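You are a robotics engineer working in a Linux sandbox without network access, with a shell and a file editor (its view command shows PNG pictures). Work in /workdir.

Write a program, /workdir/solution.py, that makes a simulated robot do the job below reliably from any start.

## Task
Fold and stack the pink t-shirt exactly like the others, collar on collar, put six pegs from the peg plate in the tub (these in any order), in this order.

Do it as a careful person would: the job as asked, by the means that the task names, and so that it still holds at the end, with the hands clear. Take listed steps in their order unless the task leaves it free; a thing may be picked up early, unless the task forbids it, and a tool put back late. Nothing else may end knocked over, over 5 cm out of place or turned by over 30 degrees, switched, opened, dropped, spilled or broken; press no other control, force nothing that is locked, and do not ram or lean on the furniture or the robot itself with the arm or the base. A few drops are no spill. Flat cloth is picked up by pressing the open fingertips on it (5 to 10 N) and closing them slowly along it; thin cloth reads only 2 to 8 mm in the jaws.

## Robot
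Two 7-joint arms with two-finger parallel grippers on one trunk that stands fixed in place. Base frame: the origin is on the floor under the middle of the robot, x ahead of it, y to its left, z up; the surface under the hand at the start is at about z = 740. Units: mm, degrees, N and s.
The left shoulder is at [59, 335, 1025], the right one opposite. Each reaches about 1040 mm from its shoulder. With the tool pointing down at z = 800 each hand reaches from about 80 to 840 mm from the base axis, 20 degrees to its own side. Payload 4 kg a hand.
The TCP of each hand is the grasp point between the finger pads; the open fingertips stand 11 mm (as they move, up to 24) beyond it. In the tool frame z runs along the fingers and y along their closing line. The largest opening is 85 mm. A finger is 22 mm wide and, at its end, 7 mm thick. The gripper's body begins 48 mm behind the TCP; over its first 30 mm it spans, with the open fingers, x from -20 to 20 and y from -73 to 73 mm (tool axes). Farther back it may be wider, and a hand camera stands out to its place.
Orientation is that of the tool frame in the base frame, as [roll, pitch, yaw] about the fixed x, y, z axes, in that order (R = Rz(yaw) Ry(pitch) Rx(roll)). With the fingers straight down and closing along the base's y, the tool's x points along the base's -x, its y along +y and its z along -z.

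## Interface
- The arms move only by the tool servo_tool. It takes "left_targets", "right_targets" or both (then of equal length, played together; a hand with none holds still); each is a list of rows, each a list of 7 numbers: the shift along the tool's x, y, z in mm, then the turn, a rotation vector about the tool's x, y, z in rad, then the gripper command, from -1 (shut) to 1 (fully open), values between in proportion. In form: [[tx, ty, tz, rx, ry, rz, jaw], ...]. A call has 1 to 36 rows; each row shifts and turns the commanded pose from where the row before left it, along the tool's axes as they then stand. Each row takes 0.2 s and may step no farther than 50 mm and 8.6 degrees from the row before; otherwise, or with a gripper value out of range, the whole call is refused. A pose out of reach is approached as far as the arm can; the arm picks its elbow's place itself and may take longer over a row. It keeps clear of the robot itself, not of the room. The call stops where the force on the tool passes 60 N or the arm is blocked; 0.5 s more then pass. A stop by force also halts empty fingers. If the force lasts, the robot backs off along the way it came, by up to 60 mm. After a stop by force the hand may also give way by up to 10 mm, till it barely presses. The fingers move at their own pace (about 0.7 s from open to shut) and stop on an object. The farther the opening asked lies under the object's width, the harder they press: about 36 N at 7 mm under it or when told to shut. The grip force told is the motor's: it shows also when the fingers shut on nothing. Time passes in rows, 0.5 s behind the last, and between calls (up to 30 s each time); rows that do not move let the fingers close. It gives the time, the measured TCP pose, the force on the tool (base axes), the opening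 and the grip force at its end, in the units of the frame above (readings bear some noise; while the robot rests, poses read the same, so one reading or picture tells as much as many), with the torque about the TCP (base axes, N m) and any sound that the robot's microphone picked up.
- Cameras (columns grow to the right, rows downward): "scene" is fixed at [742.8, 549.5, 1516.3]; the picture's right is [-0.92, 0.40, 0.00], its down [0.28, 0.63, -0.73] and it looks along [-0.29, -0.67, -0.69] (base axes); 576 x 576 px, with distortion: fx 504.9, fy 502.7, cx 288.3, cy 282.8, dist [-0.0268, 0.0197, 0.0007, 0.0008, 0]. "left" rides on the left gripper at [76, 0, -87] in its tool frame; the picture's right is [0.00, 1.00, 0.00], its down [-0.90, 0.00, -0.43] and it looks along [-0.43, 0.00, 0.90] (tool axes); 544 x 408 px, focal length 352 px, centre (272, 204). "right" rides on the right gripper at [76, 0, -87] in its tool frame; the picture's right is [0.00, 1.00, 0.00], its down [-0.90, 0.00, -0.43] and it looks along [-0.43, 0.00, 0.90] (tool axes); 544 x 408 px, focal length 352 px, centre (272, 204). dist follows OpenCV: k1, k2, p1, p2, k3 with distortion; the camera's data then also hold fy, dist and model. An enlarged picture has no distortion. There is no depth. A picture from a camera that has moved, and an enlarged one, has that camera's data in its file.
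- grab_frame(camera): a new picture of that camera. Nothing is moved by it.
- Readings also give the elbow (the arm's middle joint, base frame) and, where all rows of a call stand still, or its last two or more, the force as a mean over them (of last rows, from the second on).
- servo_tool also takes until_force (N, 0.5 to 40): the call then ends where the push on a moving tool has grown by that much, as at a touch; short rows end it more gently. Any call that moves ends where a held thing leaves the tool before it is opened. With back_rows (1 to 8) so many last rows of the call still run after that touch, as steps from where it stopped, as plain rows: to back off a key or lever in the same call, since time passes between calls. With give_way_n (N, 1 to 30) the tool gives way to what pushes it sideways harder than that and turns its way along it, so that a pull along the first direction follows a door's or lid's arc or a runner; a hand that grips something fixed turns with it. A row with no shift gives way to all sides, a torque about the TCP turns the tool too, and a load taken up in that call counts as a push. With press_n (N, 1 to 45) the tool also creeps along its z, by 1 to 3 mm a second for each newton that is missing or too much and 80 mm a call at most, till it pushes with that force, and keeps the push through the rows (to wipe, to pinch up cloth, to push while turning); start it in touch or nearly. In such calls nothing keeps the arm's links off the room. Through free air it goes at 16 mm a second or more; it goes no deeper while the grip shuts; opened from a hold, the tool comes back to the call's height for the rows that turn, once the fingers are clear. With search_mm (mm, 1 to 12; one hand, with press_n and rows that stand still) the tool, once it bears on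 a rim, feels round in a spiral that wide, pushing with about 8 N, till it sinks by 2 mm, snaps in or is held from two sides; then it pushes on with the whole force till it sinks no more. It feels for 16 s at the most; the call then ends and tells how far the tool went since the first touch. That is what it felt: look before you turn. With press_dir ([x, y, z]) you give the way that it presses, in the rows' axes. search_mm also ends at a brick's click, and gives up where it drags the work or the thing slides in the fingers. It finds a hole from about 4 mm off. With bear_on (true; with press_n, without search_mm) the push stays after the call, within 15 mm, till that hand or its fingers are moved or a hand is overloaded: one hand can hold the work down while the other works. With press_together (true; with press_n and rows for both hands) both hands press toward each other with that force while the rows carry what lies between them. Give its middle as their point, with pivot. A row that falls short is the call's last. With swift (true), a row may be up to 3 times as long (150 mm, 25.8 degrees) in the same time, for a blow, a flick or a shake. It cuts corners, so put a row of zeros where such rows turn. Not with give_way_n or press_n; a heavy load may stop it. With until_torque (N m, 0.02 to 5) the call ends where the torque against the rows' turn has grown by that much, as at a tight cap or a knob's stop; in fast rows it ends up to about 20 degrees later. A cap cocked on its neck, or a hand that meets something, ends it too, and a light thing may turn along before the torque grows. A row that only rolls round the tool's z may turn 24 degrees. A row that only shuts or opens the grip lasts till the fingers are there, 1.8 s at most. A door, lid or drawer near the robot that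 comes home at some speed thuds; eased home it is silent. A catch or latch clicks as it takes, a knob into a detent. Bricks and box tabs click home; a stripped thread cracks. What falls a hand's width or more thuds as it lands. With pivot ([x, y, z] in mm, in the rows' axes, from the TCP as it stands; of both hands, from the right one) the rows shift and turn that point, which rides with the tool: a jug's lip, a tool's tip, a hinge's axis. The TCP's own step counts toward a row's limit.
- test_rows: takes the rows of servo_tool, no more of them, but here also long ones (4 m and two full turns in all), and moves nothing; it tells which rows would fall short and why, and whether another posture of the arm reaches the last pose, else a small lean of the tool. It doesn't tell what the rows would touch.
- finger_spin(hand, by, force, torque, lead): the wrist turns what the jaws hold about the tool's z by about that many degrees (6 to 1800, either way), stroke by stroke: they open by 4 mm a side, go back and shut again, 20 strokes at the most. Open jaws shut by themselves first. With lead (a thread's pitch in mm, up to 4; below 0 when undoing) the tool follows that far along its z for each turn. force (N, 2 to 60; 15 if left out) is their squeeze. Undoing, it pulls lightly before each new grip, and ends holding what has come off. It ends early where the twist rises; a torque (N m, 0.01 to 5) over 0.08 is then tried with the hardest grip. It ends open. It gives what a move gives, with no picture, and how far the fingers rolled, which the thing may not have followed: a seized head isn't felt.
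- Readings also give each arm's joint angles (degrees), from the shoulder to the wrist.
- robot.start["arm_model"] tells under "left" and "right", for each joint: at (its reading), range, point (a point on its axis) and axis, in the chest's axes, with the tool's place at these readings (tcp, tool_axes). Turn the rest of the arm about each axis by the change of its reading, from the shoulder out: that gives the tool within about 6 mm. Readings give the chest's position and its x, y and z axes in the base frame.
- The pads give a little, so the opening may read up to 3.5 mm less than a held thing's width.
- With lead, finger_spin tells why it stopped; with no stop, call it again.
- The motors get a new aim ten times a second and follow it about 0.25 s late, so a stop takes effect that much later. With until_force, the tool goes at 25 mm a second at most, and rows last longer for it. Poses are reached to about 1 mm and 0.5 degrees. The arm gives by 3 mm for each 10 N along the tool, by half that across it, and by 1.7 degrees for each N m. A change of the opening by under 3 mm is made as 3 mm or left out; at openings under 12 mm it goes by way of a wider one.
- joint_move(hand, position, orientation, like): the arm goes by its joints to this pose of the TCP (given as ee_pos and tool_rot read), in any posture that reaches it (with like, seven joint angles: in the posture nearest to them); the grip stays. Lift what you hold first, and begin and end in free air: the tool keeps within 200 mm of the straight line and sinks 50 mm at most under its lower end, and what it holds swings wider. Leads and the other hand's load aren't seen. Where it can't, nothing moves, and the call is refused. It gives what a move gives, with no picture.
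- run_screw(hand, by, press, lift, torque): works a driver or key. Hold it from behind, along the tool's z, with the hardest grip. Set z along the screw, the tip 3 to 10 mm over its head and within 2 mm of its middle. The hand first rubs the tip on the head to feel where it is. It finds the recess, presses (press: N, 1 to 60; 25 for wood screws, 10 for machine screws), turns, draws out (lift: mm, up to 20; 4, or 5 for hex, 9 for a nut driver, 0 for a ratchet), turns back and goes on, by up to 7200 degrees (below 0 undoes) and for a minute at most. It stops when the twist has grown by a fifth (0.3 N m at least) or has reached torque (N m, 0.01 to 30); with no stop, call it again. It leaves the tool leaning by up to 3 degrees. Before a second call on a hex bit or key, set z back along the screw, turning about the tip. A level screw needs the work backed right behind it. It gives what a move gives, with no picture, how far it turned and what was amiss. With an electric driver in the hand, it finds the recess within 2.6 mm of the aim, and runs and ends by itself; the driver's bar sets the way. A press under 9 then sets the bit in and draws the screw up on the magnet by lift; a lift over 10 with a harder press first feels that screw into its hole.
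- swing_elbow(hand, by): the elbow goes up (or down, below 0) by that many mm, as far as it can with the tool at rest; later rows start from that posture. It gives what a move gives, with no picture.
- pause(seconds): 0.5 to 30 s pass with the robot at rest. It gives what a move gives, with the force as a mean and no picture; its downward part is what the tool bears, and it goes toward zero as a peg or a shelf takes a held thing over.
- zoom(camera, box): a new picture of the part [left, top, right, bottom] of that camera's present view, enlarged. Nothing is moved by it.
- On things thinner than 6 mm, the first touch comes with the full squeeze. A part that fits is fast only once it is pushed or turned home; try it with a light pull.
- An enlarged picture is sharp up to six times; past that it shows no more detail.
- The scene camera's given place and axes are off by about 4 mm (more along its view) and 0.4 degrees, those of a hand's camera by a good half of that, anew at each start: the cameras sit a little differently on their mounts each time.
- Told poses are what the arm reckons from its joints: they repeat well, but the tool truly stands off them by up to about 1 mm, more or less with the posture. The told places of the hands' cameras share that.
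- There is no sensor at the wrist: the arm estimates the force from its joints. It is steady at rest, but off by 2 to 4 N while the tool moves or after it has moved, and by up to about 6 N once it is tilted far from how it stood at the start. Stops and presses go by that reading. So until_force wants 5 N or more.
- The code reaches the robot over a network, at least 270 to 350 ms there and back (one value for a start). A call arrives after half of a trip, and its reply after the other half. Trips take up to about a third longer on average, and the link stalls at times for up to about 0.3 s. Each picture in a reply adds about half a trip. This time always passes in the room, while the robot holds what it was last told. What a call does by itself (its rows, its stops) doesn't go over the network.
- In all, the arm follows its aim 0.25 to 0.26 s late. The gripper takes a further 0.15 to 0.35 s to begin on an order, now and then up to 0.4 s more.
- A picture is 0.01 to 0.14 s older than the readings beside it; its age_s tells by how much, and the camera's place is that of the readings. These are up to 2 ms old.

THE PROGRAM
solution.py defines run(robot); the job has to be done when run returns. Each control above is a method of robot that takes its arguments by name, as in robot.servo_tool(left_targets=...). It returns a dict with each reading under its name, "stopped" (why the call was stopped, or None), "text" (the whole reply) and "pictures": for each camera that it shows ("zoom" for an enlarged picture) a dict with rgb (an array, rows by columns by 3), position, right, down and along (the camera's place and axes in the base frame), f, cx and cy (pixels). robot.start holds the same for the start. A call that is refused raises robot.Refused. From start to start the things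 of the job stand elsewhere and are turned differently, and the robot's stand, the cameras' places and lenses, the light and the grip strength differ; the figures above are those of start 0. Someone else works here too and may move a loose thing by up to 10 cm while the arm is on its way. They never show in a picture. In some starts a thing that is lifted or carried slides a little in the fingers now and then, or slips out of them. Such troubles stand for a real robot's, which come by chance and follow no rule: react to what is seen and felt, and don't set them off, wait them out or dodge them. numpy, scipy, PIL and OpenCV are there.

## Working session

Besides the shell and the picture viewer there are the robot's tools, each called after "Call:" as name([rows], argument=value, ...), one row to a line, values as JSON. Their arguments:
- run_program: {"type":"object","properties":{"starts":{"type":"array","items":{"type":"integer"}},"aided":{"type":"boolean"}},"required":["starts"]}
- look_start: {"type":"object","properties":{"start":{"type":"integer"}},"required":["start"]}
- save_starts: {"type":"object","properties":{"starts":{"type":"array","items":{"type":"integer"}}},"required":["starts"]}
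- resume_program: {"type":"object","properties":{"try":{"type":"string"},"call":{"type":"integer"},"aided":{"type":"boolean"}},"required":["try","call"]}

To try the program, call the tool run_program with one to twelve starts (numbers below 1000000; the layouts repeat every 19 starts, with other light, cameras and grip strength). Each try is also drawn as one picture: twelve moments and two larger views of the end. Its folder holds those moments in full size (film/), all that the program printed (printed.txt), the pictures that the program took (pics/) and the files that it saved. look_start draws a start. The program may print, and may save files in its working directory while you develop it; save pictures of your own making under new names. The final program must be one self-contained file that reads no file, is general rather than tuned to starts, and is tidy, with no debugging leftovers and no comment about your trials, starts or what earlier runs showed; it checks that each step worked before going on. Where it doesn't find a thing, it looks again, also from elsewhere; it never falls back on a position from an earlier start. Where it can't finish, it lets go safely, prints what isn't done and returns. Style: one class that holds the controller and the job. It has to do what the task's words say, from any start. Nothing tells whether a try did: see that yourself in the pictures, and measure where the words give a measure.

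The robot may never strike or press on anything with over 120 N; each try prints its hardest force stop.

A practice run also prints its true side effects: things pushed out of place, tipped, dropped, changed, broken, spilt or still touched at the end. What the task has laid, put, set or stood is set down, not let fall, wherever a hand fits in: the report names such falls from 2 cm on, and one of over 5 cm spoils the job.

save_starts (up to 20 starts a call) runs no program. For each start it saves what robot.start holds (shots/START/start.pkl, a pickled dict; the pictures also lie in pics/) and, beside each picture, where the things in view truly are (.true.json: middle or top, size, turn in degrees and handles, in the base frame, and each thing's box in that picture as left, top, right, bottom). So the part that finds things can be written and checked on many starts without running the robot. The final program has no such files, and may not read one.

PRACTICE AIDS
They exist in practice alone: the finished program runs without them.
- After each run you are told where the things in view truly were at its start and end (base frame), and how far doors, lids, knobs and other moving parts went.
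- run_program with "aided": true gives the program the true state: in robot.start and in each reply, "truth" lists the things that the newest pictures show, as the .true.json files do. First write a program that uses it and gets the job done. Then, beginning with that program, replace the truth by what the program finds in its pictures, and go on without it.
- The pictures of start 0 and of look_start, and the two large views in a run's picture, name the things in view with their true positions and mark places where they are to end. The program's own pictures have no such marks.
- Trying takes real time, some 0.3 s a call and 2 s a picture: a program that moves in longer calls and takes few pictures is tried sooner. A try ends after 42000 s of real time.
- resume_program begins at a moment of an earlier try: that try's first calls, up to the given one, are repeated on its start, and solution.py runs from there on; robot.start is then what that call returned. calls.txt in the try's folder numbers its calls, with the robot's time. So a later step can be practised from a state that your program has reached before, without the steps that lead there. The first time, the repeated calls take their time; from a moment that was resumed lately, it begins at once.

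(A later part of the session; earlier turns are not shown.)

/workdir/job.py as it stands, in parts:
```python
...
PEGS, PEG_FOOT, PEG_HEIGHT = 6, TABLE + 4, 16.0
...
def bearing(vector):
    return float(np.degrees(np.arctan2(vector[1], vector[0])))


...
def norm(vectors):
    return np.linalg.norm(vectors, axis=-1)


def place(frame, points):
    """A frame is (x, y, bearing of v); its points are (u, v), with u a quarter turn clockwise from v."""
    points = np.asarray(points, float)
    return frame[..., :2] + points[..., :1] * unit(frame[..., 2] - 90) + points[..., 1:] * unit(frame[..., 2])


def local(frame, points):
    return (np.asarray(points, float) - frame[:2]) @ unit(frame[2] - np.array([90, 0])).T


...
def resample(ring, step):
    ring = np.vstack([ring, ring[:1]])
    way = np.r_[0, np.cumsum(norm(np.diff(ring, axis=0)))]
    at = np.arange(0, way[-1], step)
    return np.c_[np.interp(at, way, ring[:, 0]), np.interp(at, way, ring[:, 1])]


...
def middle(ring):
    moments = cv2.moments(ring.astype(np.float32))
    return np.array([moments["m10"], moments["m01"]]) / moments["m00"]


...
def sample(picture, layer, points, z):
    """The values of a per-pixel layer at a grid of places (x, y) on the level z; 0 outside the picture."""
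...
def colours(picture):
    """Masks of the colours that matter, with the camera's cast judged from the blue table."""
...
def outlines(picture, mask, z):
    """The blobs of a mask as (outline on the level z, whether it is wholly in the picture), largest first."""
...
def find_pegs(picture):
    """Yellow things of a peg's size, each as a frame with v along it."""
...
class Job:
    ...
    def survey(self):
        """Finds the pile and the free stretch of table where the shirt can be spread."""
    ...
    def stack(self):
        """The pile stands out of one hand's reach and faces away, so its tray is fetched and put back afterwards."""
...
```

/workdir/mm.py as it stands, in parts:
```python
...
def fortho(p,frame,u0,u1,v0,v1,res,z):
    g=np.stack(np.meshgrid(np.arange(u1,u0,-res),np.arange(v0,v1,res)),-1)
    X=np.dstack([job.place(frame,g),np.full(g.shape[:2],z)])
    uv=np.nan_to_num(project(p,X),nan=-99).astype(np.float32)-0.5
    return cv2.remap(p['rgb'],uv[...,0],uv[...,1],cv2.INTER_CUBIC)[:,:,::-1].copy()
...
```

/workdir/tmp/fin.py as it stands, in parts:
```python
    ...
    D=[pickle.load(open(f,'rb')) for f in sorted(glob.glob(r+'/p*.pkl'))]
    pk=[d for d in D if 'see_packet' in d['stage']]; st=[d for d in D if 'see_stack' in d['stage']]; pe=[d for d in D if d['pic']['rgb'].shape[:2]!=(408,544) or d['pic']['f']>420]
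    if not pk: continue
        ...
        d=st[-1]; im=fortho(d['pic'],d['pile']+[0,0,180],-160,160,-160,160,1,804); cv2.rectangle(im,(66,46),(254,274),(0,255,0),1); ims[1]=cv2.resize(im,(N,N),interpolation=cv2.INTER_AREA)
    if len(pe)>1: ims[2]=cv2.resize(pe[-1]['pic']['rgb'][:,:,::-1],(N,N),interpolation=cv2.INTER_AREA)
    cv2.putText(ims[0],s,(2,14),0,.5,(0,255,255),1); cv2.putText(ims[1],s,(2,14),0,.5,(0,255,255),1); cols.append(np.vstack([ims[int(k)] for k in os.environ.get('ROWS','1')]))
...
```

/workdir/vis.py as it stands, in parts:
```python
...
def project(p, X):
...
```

View /workdir/tmp/v.png

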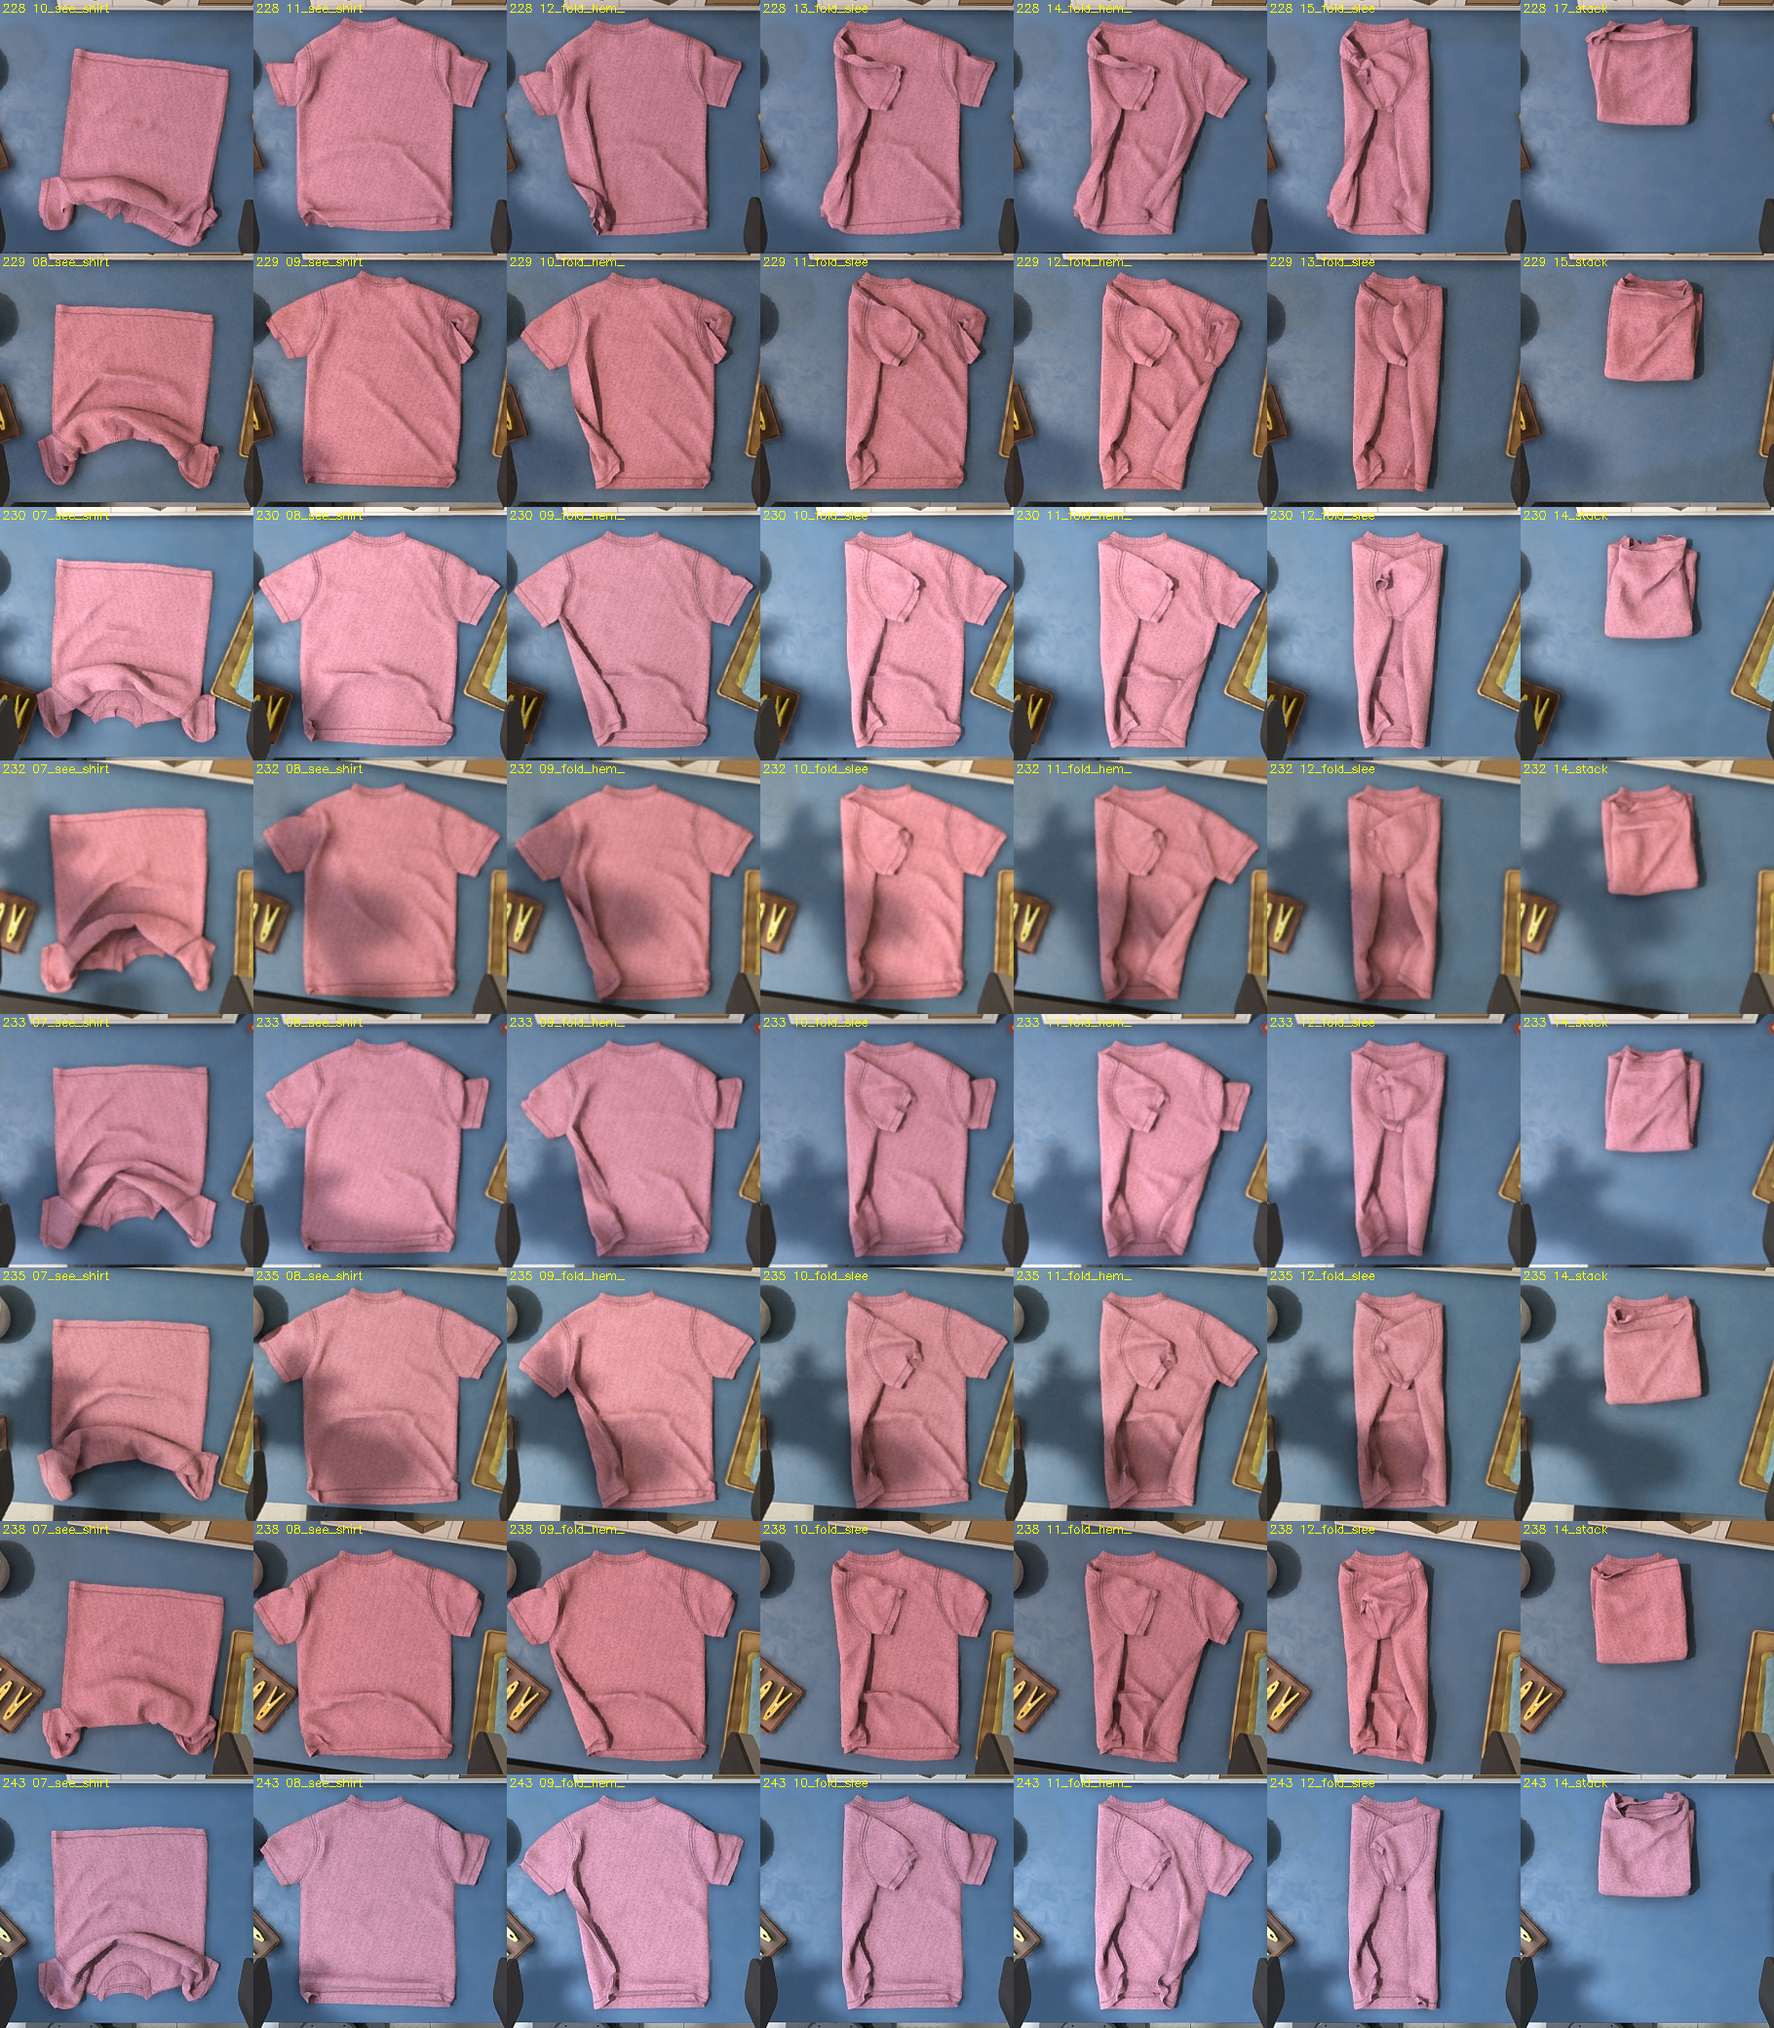

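```bash
cd /workdir; sed -i 's/if len(pe)>1:/if pe:/' tmp/fin.py; ROWS=2 N=400 PER=4 python3 tmp/fin.py 020 >/dev/null
```

```text
(no output)
```

View /workdir/tmp/v.png

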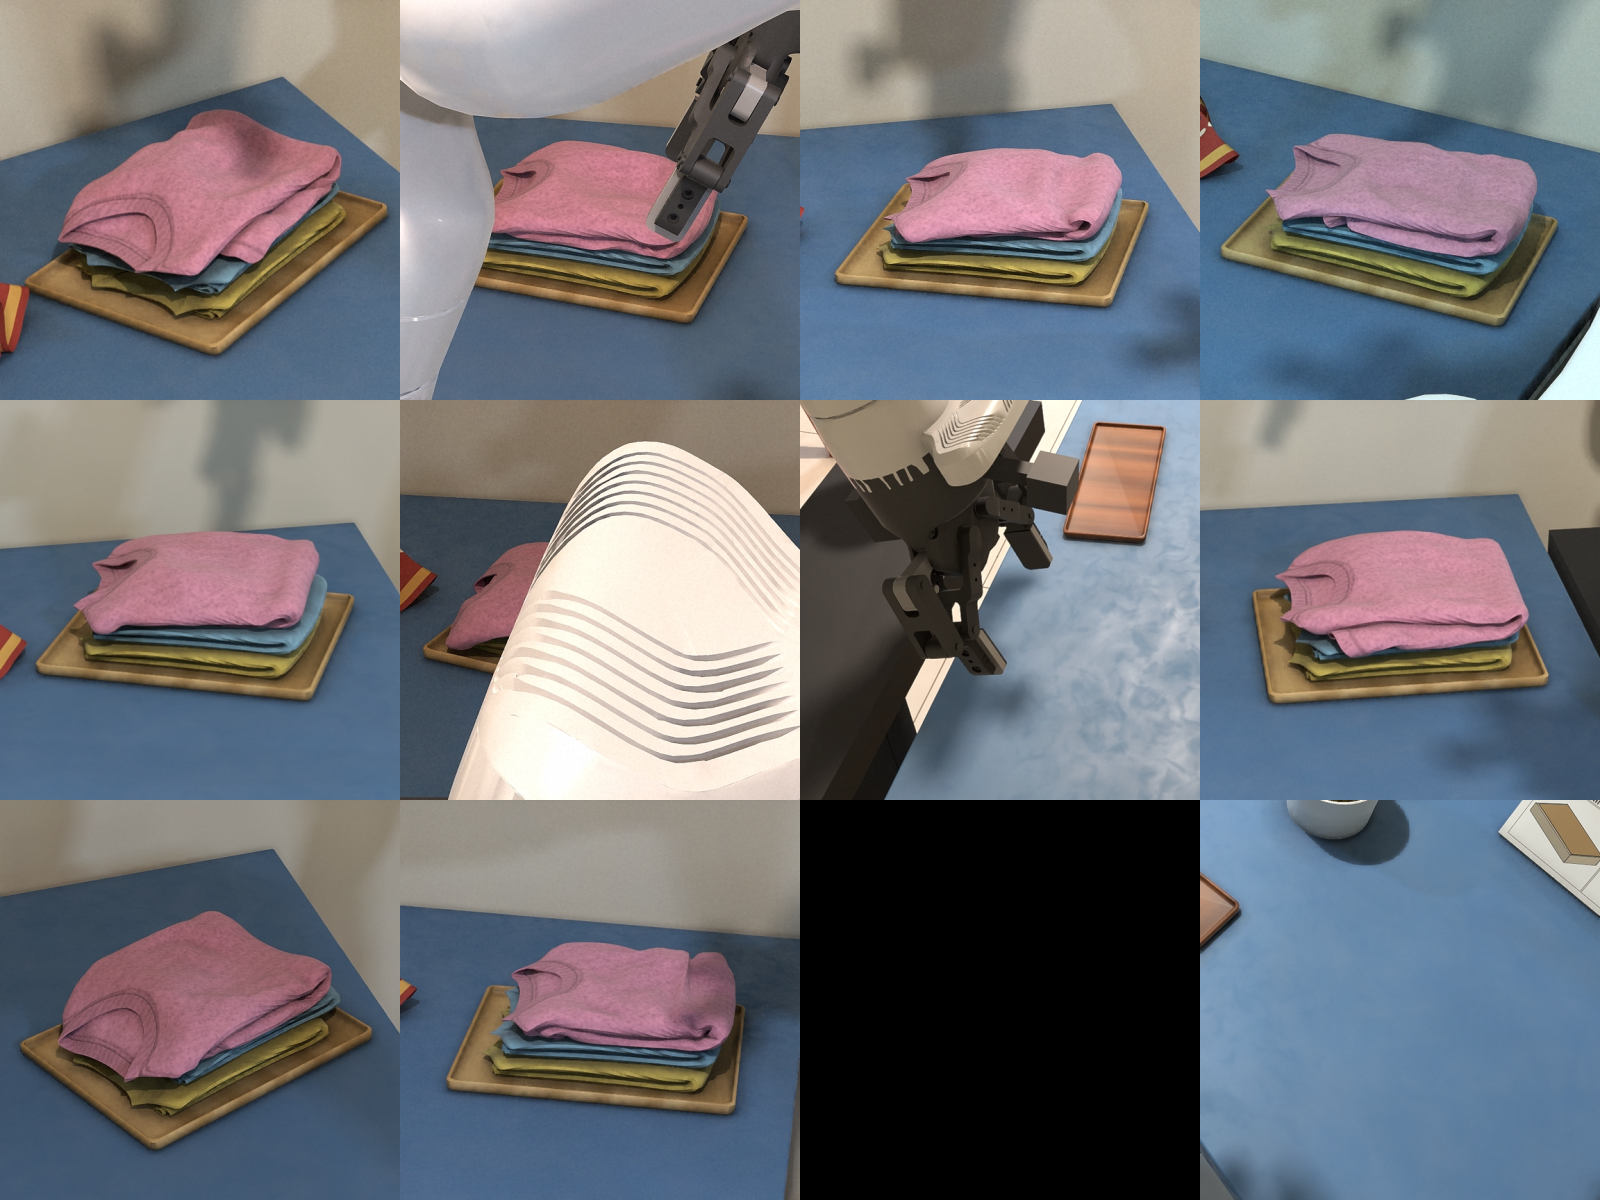

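```bash
cd /workdir; for s in 258 239 253 243 232; do echo == $s; grep -E "stack.transfer|> touch" runs/020_start$s/log.txt | tail -9 | cut -c1-190; done; cat > tmp/st.py <<'E'
# st.py RUN starts: every pile picture of the stacking step, ortho in the pile frame
import sys,glob; sys.path.insert(0,'/workdir')
from mm import *
rows=[]
for s in sys.argv[2:]:
    ims=[]
    for f in sorted(glob.glob(f'runs/{sys.argv[1]}_start{s}/p*_stack.pkl')):
        d=pickle.load(open(f,'rb'))
        if 'see_packet' in d['stage']: continue
        im=fortho(d['pic'],d['pile']+[0,0,180],-170,170,-170,170,1.4,786); cv2.rectangle(im,(54,40),(189,203),(0,255,0),1)
        cv2.putText(im,f'{s} '+os.path.basename(f)[1:3],(2,12),0,.4,(0,255,255),1); ims.append(im)
    rows.append(np.hstack(ims))
W=max(r.shape[1] for r in rows); cv2.imwrite('tmp/v.png',np.vstack([np.pad(r,((0,0),(0,W-r.shape[1]),(0,0))) for r in rows]))
E
python3 tmp/st.py 020 258 239 253 234
```

```text
== 258
> touch {r[17 8 2]} 9
> touch {l[-89 1.07 -42] r[-79 0.00 -0.00]} 45
> touch {l[-76 13 -52] r[-86 0.00 -0.00]} 42
131 3577 t353.1 se stack.transfer.pinch_nea.pinch |l 527 -476 845 F 1 0 3 o46.1 J 45 -36 15 26 |r 550 -606 847 F 1 2 -1 o46.1 J -18 22 -19 -43 
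132 3611 t356.5 se stack.transfer.pinch_nea.pinch |l 528 -476 781 F 1 1 4 o46.1 J 45 -37 16 29 |r 549 -606 784 F 3 0 1 o46.1 J -18 21 -20 -41 
133 3822 t360.6 se stack.transfer.pinch_nea.pinch |l 531 -477 771 F 2 1 11 o8.8 J 45 -39 16 31 |r 554 -608 772 F 4 0 13 o9.2 J -19 20 -21 -41 
134 4056 t366.6 se stack.transfer       |l 193 -458 1045 F 1 0 2 o8.0 J 66 -22 16 -9 |r 207 -590 1056 F 3 1 -1 o8.3 J -27 33 1 -29 
135 4189 t370.1 se stack.transfer       |l 444 -455 816 F -3 0 6 o8.3 J 36 -72 18 44 |r 465 -586 821 F 1 0 1 o8.3 J -13 26 -5 -56 
136 4265 t373.1 se stack.transfer.let_go |l 455 -449 872 F 1 2 1 o32.0 J 35 -70 18 40 |r 476 -592 882 F 2 -1 2 o32.5 J -13 27 -3 -55 
== 239
> touch {r[20 8 3]} 10
> touch {l[-76 12 -46] r[-76 0.00 -0.00]} 26
> touch {l[-77 12 -53] r[-77 0.00 -0.00]} 33
152 4258 t421.9 se stack.transfer.pinch_nea.pinch |l 494 -484 845 F 1 -1 -3 o46.1 J 46 -38 23 19 |r 536 -639 846 F 1 0 -1 o46.1 J -27 12 -10 -37 
153 4302 t426.0 se stack.transfer.pinch_nea.pinch |l 495 -484 782 F 0 0 -2 o46.1 J 46 -38 23 22 |r 536 -639 783 F 0 0 0 o46.1 J -27 11 -11 -36 
154 4417 t429.8 se stack.transfer.pinch_nea.pinch |l 499 -484 771 F 2 -2 7 o10.1 J 46 -39 23 22 |r 540 -640 771 F 1 1 15 o10.1 J -28 11 -12 -35 
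155 4556 t435.2 se stack.transfer       |l 176 -508 1046 F 1 -1 -4 o9.4 J 65 -30 22 -12 |r 208 -664 1054 F 1 -1 -1 o8.3 J -47 23 -4 -9 
156 4641 t438.7 se stack.transfer       |l 422 -461 812 F 0 -1 2 o10.1 J 36 -87 24 49 |r 463 -616 819 F -1 0 0 o7.9 J -16 19 5 -52 
157 4725 t442.6 se stack.transfer.let_go |l 434 -453 869 F 3 -2 -2 o31.7 J 34 -85 23 44 |r 475 -619 877 F 2 -1 -1 o32.0 J -16 19 6 -50 
== 253
> touch {r[14 16 4]} 12
> touch {l[-82 4 -30] r[-82 0.00 -0.00]} 21
> touch {l[-73 14 -46] r[-83 0.00 -0.00]} 40
152 4371 t416.8 se stack.transfer.pinch_nea.pinch |l 620 -397 848 F -2 0 -1 o45.9 J 38 -39 18 29 |r 642 -551 846 F 1 -1 -1 o46.5 J -24 -8 7 -66 
153 4395 t420.2 se stack.transfer.pinch_nea.pinch |l 620 -398 784 F -2 -1 1 o45.9 J 38 -40 18 31 |r 642 -551 783 F 0 -1 0 o46.5 J -24 -7 6 -66 
154 4500 t424.2 se stack.transfer.pinch_nea.pinch |l 623 -396 771 F 0 1 6 o8.9 J 37 -40 17 33 |r 646 -550 771 F 2 -1 13 o7.9 J -24 -6 6 -66 
155 4634 t430.3 se stack.transfer       |l 298 -474 1048 F -2 0 -2 o7.9 J 70 -12 26 -22 |r 329 -625 1054 F 0 -1 -1 o7.6 J -52 -5 1 -33 
156 4730 t433.9 se stack.transfer       |l 546 -423 816 F -4 0 4 o8.2 J 32 -64 11 43 |r 581 -576 822 F -1 -2 3 o7.6 J -18 0 14 -62 
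157 4812 t437.1 se stack.transfer.let_go |l 556 -414 872 F -2 0 -3 o32.3 J 31 -62 11 39 |r 592 -579 881 F 0 -1 -1 o31.7 J -16 2 16 -61 
== 243
> touch {r[5 0.00 0.00]} 1.26
> touch {l[-91 -0.34 -24] r[-91 -0.00 -0.00]} 26
> touch {l[-93 -0.74 -16] r[-93 0.37 8]} 27
106 3513 t300.5 se stack.transfer.pinch_nea.pinch |l 614 -130 848 F -1 1 0 o46.4 J 26 -25 9 54 |r 611 -268 849 F 0 0 -2 o46.0 J 19 30 -34 -71 
107 3543 t303.9 se stack.transfer.pinch_nea.pinch |l 614 -130 785 F 0 1 0 o46.4 J 26 -24 10 54 |r 610 -268 786 F 1 0 -1 o46.0 J 17 28 -37 -68 
108 3709 t308.3 se stack.transfer.pinch_nea.pinch |l 618 -131 773 F 0 2 9 o8.7 J 26 -24 10 54 |r 615 -268 772 F 2 0 12 o9.1 J 17 27 -38 -67 
109 3968 t314.4 se stack.transfer       |l 284 -370 1054 F 0 1 0 o8.0 J 68 -15 13 2 |r 317 -507 1056 F 0 0 0 o8.0 J -4 41 -8 -33 
110 4118 t318.0 se stack.transfer       |l 533 -314 819 F -2 1 1 o8.4 J 29 -40 -5 47 |r 570 -455 822 F 0 3 0 o8.0 J -1 33 -20 -55 
111 4203 t321.0 se stack.transfer.let_go |l 543 -307 877 F 0 3 -1 o32.3 J 29 -40 -5 44 |r 581 -459 881 F 2 -1 -2 o31.9 J -2 33 -19 -55 
== 232
> touch {r[13 0.00 0.00]} 0.82
> touch {l[-83 0.97 -8] r[107 -16 52]} 47
> touch {l[-78 3 -16] r[-78 -2 8]} 25
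107 3296 t316.5 se stack.transfer.pinch_nea.pinch |l 419 -27 848 F -1 0 -1 o46.4 J 24 -22 6 32 |r 453 -161 847 F 0 -2 -2 o46.0 J 10 -10 -5 -93 
108 3327 t319.9 se stack.transfer.pinch_nea.pinch |l 418 -26 785 F 1 1 1 o46.4 J 26 -19 8 31 |r 453 -160 785 F 0 -1 0 o46.0 J 11 -9 -5 -91 
109 3475 t324.3 se stack.transfer.pinch_nea.pinch |l 422 -27 772 F 0 3 15 o7.5 J 27 -18 9 31 |r 458 -159 771 F 3 0 14 o8.5 J 12 -8 -5 -91 
110 3685 t330.9 se stack.transfer       |l 220 -444 1051 F 0 1 -2 o6.8 J 72 -18 16 -15 |r 273 -578 1055 F -2 1 0 o7.5 J -36 19 -5 -14 
111 3852 t334.4 se stack.transfer       |l 457 -354 818 F 0 1 2 o6.8 J 35 -40 -4 30 |r 515 -485 820 F -1 0 1 o7.5 J -6 13 2 -54 
112 3946 t337.4 se stack.transfer.let_go |l 466 -344 876 F 2 3 -1 o32.0 J 34 -40 -4 27 |r 527 -486 880 F -2 -1 0 o32.4 J -6 14 3 -52 
```

View /workdir/tmp/v.png

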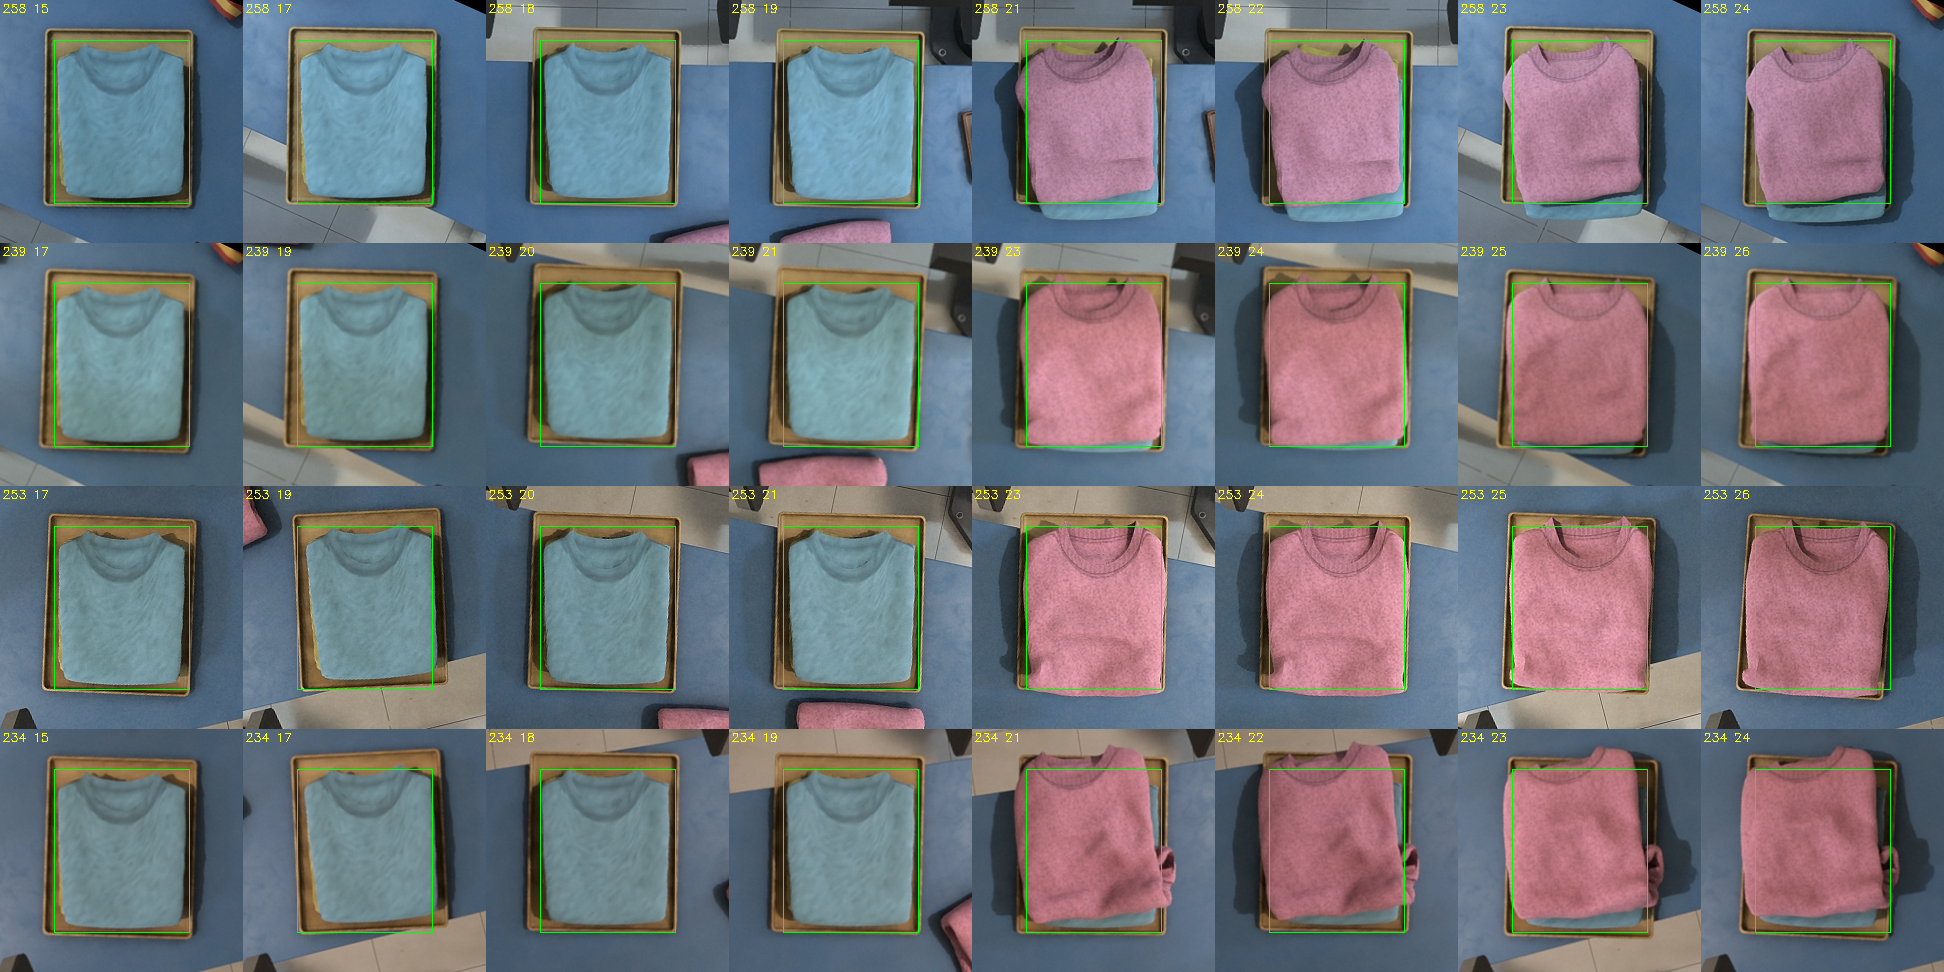

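```bash
cd /workdir; for s in runs/020_*; do echo -n "${s#*start}: "; grep -E "^> (peg |tub|MISHAP|pegs)" $s/log.txt | sed -E 's/> peg \[.*\] /o/; s/> tub (\[.*\]) layer.*/T\1/; s/> pegs/N/' | tr '\n' ' ' | cut -c1-230; echo; done; grep -h "^> laid" runs/020_*/log.txt | tr '\n' ' '; grep -B8 -A6 MISHAP runs/020_start243/log.txt | cut -c1-150
```

```text
228: N 6 left o4 T[643 22] o4 T[639 20] o4 T[643 24] o5 T[642 24] o5 T[646 21] o5 T[646 21] N 0 left 

229: N 6 right o3 T[595 -17] o3 T[598 -25] o2 T[598 -18] o2 T[601 -18] o2 T[604 -23] o2 T[604 -22] N 0 right 

230: N 6 left o4 T[596 14] o4 T[590 9] o4 T[593 10] o4 T[594 5] o3 T[592 5] o3 T[591 5] N 0 left 

232: N 6 left o0.93 T[537 311] o2 T[532 306] o1.30 T[534 310] o2 T[537 308] o1.33 T[536 306] o2 T[536 307] N 0 left 

233: N 6 left o3 T[644 405] o2 T[641 398] o2 T[643 403] o2 T[646 400] o2 T[645 399] o3 T[646 399] N 0 left 

234: N 6 right o2 T[743 -193] o3 T[741 -199] o3 T[744 -193] o2 T[748 -195] o2 T[750 -196] o3 T[750 -196] N 0 right 

235: N 6 left o4 T[599 249] o4 T[592 244] o4 T[594 244] o4 T[595 244] o4 T[593 244] o3 T[595 244] N 0 left 

238: N 6 left o0.77 T[552 430] o3 T[551 425] o1.07 T[550 425] o2 T[551 423] o2 T[554 427] o2 T[553 427] N 0 left 

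239: N 6 right o2 T[640 -273] o3 T[640 -278] o2 T[644 -274] o2 T[645 -275] o2 T[645 -277] o2 T[645 -276] N 0 right 

243: N 6 left o0.33 T[688 132] o1.34 T[682 129] o0.71 T[684 129] o1.06 T[685 126] o0.85 T[684 129] o1.12 T[685 129] N 1 left > MISHAP a peg is not where it was N 0 left 

253: N 6 right o2 T[742 -192] o3 T[741 -197] o2 T[743 -195] o3 T[744 -197] o3 T[745 -196] o4 T[745 -196] N 0 right 

258: N 6 right o2 T[637 -276] o2 T[634 -281] o1.32 T[636 -281] o2 T[640 -285] o2 T[638 -283] o4 T[638 -284] N 0 right 

> laid {l[-88 -3 -49] r[-88 -35 7]} > laid {l[-79 -3 -54] r[-79 -36 1.32]} > laid {l[-89 -7 -53] r[-89 -35 -0.58]} > laid {l[-69 -19 -40] r[-69 -36 -5]} > laid {l[-77 -13 -35] r[-77 -30 -8]} > laid {l[-67 -22 -32] r[-67 -32 -14]} > laid {l[-90 -31 -20] r[-90 -35 8]} > laid {l[-79 -24 -64] r[-79 -34 -7]} > laid {l[-79 -15 -43] r[-79 -32 0.91]} > laid {l[-69 -5 -60] r[-79 -26 -7]} > laid {l[-79 -17 -58] r[-89 -35 -0.48]} 200 4776 t508.4 se do_pegs.put_peg      |l 693 135 946 F 0 2 -1 o25.1 J 8 -38 32 26 
201 4779 t509.4 se do_pegs.see_pegs.alone |l 693 135 945 F -1 1 0 o25.1 J 8 -38 32 26 |r 432 -306 1153 F 0 -2 -2 o85.1 J -12 -14 -1 -2 
202 4789 t513.0 se do_pegs.see_pegs.alone |l 382 127 1152 F -2 1 -1 o85.1 J 1 -40 13 -44 |r 432 -376 1152 F 0 -2 -1 o85.1 J -16 -5 -4 12 
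203 4797 t516.3 jo do_pegs.see_pegs.alone.straighte.swing |l 381 125 1152 F -1 0 0 o85.1 J 30 -15 17 -48 
204 PIC p33_do_pegs 
> pegs 1 left
205 4810 t520.8 se do_pegs.take_peg     |l 636 426 904 F -2 -1 16 o31.5 J -2 15 -12 -72 
206 PIC p34_do_pegs 
> MISHAP a peg is not where it was
207 4814 t522.4 se do_pegs.see_pegs.alone |l 632 425 920 F -1 2 0 o31.2 J -2 16 -11 -73 |r 432 -376 1152 F 1 -1 -1 o85.1 J -16 -5 -4 12 
208 4827 t526.2 se do_pegs.see_pegs.alone |l 559 424 1152 F 0 1 -2 o85.1 J -17 -3 -6 16 |r 432 -260 1153 F 1 -1 -1 o85.1 J -8 -20 2 -12 
209 PIC p35_do_pegs 
> pegs 0 left
210 PIC p36_dev 
```

```bash
cd /workdir; grep -n -B12 "stack.transfer.pinch_nea.pinch" runs/020_start243/log.txt | head -16 | cut -c1-120; sed -n 98,108p runs/020_start243/calls.txt | cut -c1-120; python3 - <<'E'
import pickle,cv2,numpy as np
from job import *
ims=[]
for n in ('p33','p34'):
    d=pickle.load(open(f'runs/020_start243/{n}_do_pegs.pkl','rb')); p=d['pic']; print(find_pegs(p))
    im=p['rgb'][:,:,::-1].copy(); m=colours(p)['yellow']; im2=im.copy(); im2[m]=(0,0,255); ims.append(np.hstack([im,im2]))
cv2.imwrite('tmp/v.png',ims[0])
E
```

```text
125- 96 3391 t268.6 se stack.move_tray.slide_tra |r 649 -502 768 F -1 0 -2 o5.3 J -10 13 -8 111 
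126- 97 3433 t276.6 se stack.move_tray.slide_tra |r 523 -672 768 F 2 0 -1 o5.3 J -30 26 -36 47 
127- 98 3467 t283.0 se stack.move_tray.slide_tra |r 333 -509 769 F -1 -1 -1 o4.9 J -25 23 -81 43 
128- 99 3474 t285.2 se stack.move_tray.slide_tra |r 329 -510 880 F 0 0 -1 o20.1 J -2 50 -40 2 
129-100 3477 t286.2 se stack.move_tray.see_pile.alone |l 432 261 1153 F -2 0 0 o85.1 J 6 -7 4 -14 |r 330 -510 920 F 2 1 
130-101 3486 t290.2 se stack.move_tray.see_pile.alone |l 432 261 1153 F -2 0 0 o85.1 J 6 -7 4 -14 |r 390 -404 1114 F 1 -
131-102 PIC p15_stack 
132-103 3491 t291.9 se stack.see_packe.see_shirt.alone |l 432 261 1153 F -2 0 0 o85.1 J 6 -7 4 -14 |r 391 -403 1114 F 0 
133-104 3499 t294.9 se stack.see_packe.see_shirt.alone |l 432 297 1153 F 0 -1 -2 o85.1 J 4 -2 2 -7 |r 525 -205 1309 F 1 
134-105 PIC p16_stack 
135-> packet [703 -202 177] [191 216] in frame [-100 -1.04] [93 213]
136-> touch {l[-93 -0.74 -16] r[-93 0.37 8]} 27
137:106 3513 t300.5 se stack.transfer.pinch_nea.pinch |l 614 -130 848 F -1 1 0 o46.4 J 26 -25 9 54 |r 611 -268 849 F 0 0
138:107 3543 t303.9 se stack.transfer.pinch_nea.pinch |l 614 -130 785 F 0 1 0 o46.4 J 26 -24 10 54 |r 610 -268 786 F 1 0
139:108 3709 t308.3 se stack.transfer.pinch_nea.pinch |l 618 -131 773 F 0 2 9 o8.7 J 26 -24 10 54 |r 615 -268 772 F 2 0 
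98 283.0 s servo_tool
99 285.2 s servo_tool
100 286.2 s servo_tool
101 290.2 s servo_tool
102 290.6 s grab_frame
103 291.9 s servo_tool
104 294.9 s servo_tool
105 295.2 s grab_frame
106 300.5 s servo_tool
107 303.9 s servo_tool
108 308.3 s servo_tool
[array([632.66760289, 424.43135635,  89.81896998])]
[]
```

View /workdir/tmp/v.png

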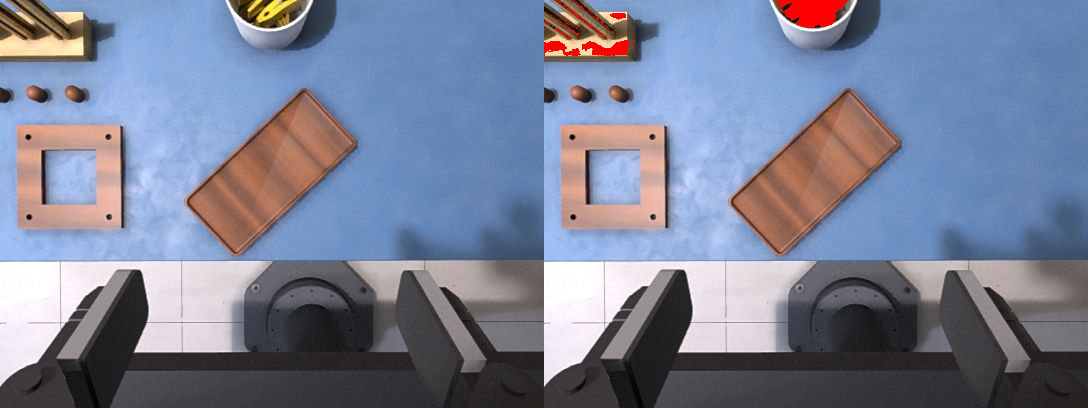

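```bash
cd /workdir; cat > tmp/pegcol.py <<'E'
import sys,glob,pickle; sys.path.insert(0,'/workdir')
from job import *
out=[]
for f in sorted(glob.glob('runs/01[679]_*/p*peg*.pkl')+glob.glob('runs/020_*/p*peg*.pkl')+glob.glob('runs/0[12][079]_*/p0[01]_survey.pkl')):
    d=pickle.load(open(f,'rb')); p=d['pic']
    rgb=cv2.GaussianBlur(p['rgb'].astype(np.float32),(0,0),.7); r,g,b=np.moveaxis(np.log(rgb+4),-1,0); warm=r-b
    y=colours(p)['yellow']
    for peg in find_pegs(p):
        grid=np.stack(np.meshgrid(np.arange(-10,11,2.),np.arange(-34,35,2.)),-1); pts=place(peg,grid)
        m=sample(p,y,pts,753.6)>.5
        if m.sum()<3: continue
        gb=sample(p,g-b,pts,753.6)[m]; rg=sample(p,r-g,pts,753.6)[m]
        out.append((np.percentile(gb,75),np.median(rg),m.mean(),p['position'][2],f,peg))
out.sort(key=lambda o:o[0]); print(len(out))
for o in out[:14]: print(np.round(o[:4],2),o[4][5:],o[5].round())
print(np.percentile([o[0] for o in out],[2,5,25,50,75,95]).round(2))
E
python3 tmp/pegcol.py
```

```text
1192
[2.4000e-01 9.0000e-02 6.3000e-01 1.2633e+03] 020_start243/p33_do_pegs.pkl [633. 424.  90.]
[2.9000e-01 7.0000e-02 2.8000e-01 1.3345e+03] 019_start226/p20_do_pegs.pkl [635. 466. -87.]
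[3.1000e-01 6.0000e-02 8.0000e-01 1.4247e+03] 019_start226/p00_survey.pkl [641. 456.  84.]
[3.300e-01 9.000e-02 3.800e-01 1.006e+03] 017_start199/p35_do_pegs.pkl [524. 208. -68.]
[3.3000e-01 1.2000e-01 4.6000e-01 1.3333e+03] 019_start213/p34_do_pegs.pkl [484. 667.  88.]
[3.7000e-01 3.0000e-02 6.9000e-01 1.4238e+03] 019_start215/p01_survey.pkl [478. -62.  -8.]
[3.8000e-01 1.0000e-01 8.4000e-01 1.0059e+03] 017_start199/p33_do_pegs.pkl [507. 198. -65.]
[4.0000e-01 1.0000e-01 8.4000e-01 1.0055e+03] 017_start199/p25_do_pegs.pkl [512. 199. -66.]
[4.0000e-01 6.0000e-02 7.8000e-01 1.4239e+03] 020_start234/p01_survey.pkl [472. -23.  -3.]
[4.4000e-01 1.1000e-01 7.5000e-01 1.0065e+03] 020_start228/p33_do_pegs.pkl [578. 168. -65.]
[4.4000e-01 9.0000e-02 7.0000e-01 1.4237e+03] 019_start226/p01_survey.pkl [527.  -8. -57.]
[4.5000e-01 8.0000e-02 4.6000e-01 1.0046e+03] 019_start211/p24_do_pegs.pkl [540. 185. -73.]
[4.6000e-01 7.0000e-02 6.3000e-01 1.4244e+03] 017_start207/p01_survey.pkl [534. -14. -56.]
[4.7000e-01 1.0000e-01 8.9000e-01 1.0063e+03] 020_start230/p25_do_pegs.pkl [530. 169. -70.]
[0.51 0.61 0.97 1.17 1.44 2.12]
```

```bash
cd /workdir; cat >> tmp/pegcol.py <<'E'
from vis import project
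ims=[]
for o in out[:96:2]:
    p=pickle.load(open(o[4],'rb'))['pic']; c=project(p,np.r_[o[5][:2],753.]); r=70*p['f']/norm(np.r_[o[5][:2],753.]-p['position'])
    im=cv2.getRectSubPix(p['rgb'][:,:,::-1].copy(),(int(2*r),int(2*r)),(float(c[0]),float(c[1]))); im=cv2.resize(im,(110,110)); cv2.putText(im,f'{o[0]:.2f}',(2,12),0,.45,(0,0,255),1); ims.append(im)
cv2.imwrite('tmp/v.png',np.vstack([np.hstack(ims[i:i+12]) for i in range(0,48,12)]))
E
python3 tmp/pegcol.py >/dev/null
```

```text
(no output)
```

View /workdir/tmp/v.png

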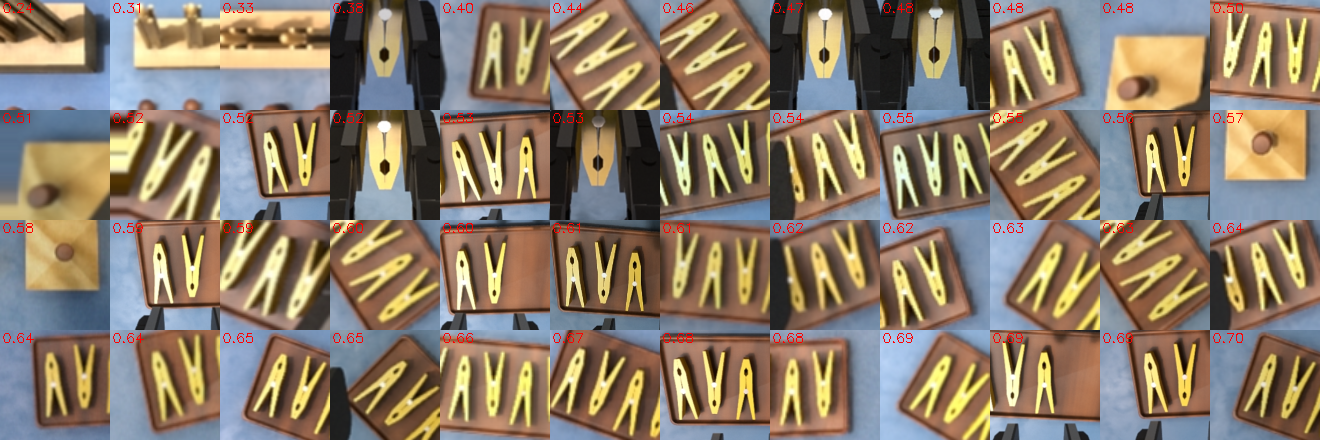

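```bash
cd /workdir; cat > tmp/pegcol.py <<'E'
import sys,glob,pickle; sys.path.insert(0,'/workdir')
from job import *
from vis import project
out=[]
for f in sorted(glob.glob('runs/01[679]_*/p*peg*.pkl')+glob.glob('runs/020_*/p*peg*.pkl')+glob.glob('runs/0[12][079]_*/p0[0-6]*survey.pkl')):
    d=pickle.load(open(f,'rb')); p=d['pic']
    if 'put_peg' in d['stage']: continue
    tint=p['rgb'][...,1].astype(float)-p['rgb'][...,2]; z=PEG_FOOT+.6*PEG_HEIGHT
    for ring,whole in outlines(p,colours(p)['yellow'],z):
        hull=resample(cv2.convexHull(ring.astype(np.float32))[:,0].astype(float),1.)
        if not whole or len(hull)<130: continue
        m=cv2.moments(hull.astype(np.float32)); frame=np.r_[middle(hull),bearing((m['mu20']-m['mu02'],2*m['mu11']))/2]
        u,v=local(frame,hull).T
        if not(62<np.ptp(v)<92 and 11<np.ptp(u)<38): continue
        inner=sample(p,tint,ring[None],z); outer=sample(p,tint,place(frame,np.c_[u*(1+10/np.ptp(u)),v*1.2])[None],z)
        out.append((np.percentile(outer,70)/np.median(inner),f,frame))
out.sort(key=lambda o:-o[0]); print(len(out),np.percentile([o[0] for o in out],[5,50,90,95]).round(2))
ims=[]
for o in out[:48]:
    p=pickle.load(open(o[1],'rb'))['pic']; c=project(p,np.r_[o[2][:2],753.]); r=70*p['f']/norm(np.r_[o[2][:2],753.]-p['position'])
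    im=cv2.getRectSubPix(p['rgb'][:,:,::-1].copy(),(int(2*r),int(2*r)),(float(c[0]),float(c[1]))); im=cv2.resize(im,(110,110)); cv2.putText(im,f'{o[0]:.2f}',(2,12),0,.45,(0,0,255),1); ims.append(im)
cv2.imwrite('tmp/v.png',np.vstack([np.hstack(ims[i:i+12]) for i in range(0,48,12)]))
E
python3 tmp/pegcol.py
```

```text
1486 [0.29 0.42 0.55 0.6 ]
```

View /workdir/tmp/v.png

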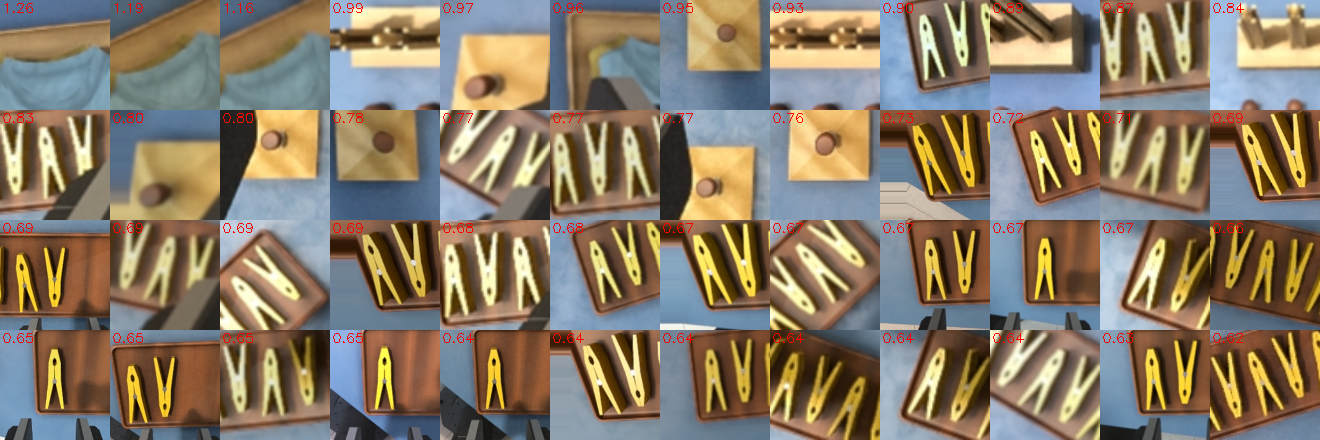

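```bash
cd /workdir; sed -i "s/astype(float)-p\['rgb'\]\[...,2\]/astype(float)-.5*p['rgb'][...,2]/; s/np.percentile(outer,70)/np.percentile(outer,60)/; s/out\[:48\]/out[:24]/; s/range(0,48,12)/range(0,24,12)/" tmp/pegcol.py; python3 tmp/pegcol.py
```

```text
1486 [0.6  0.82 1.09 1.17]
```

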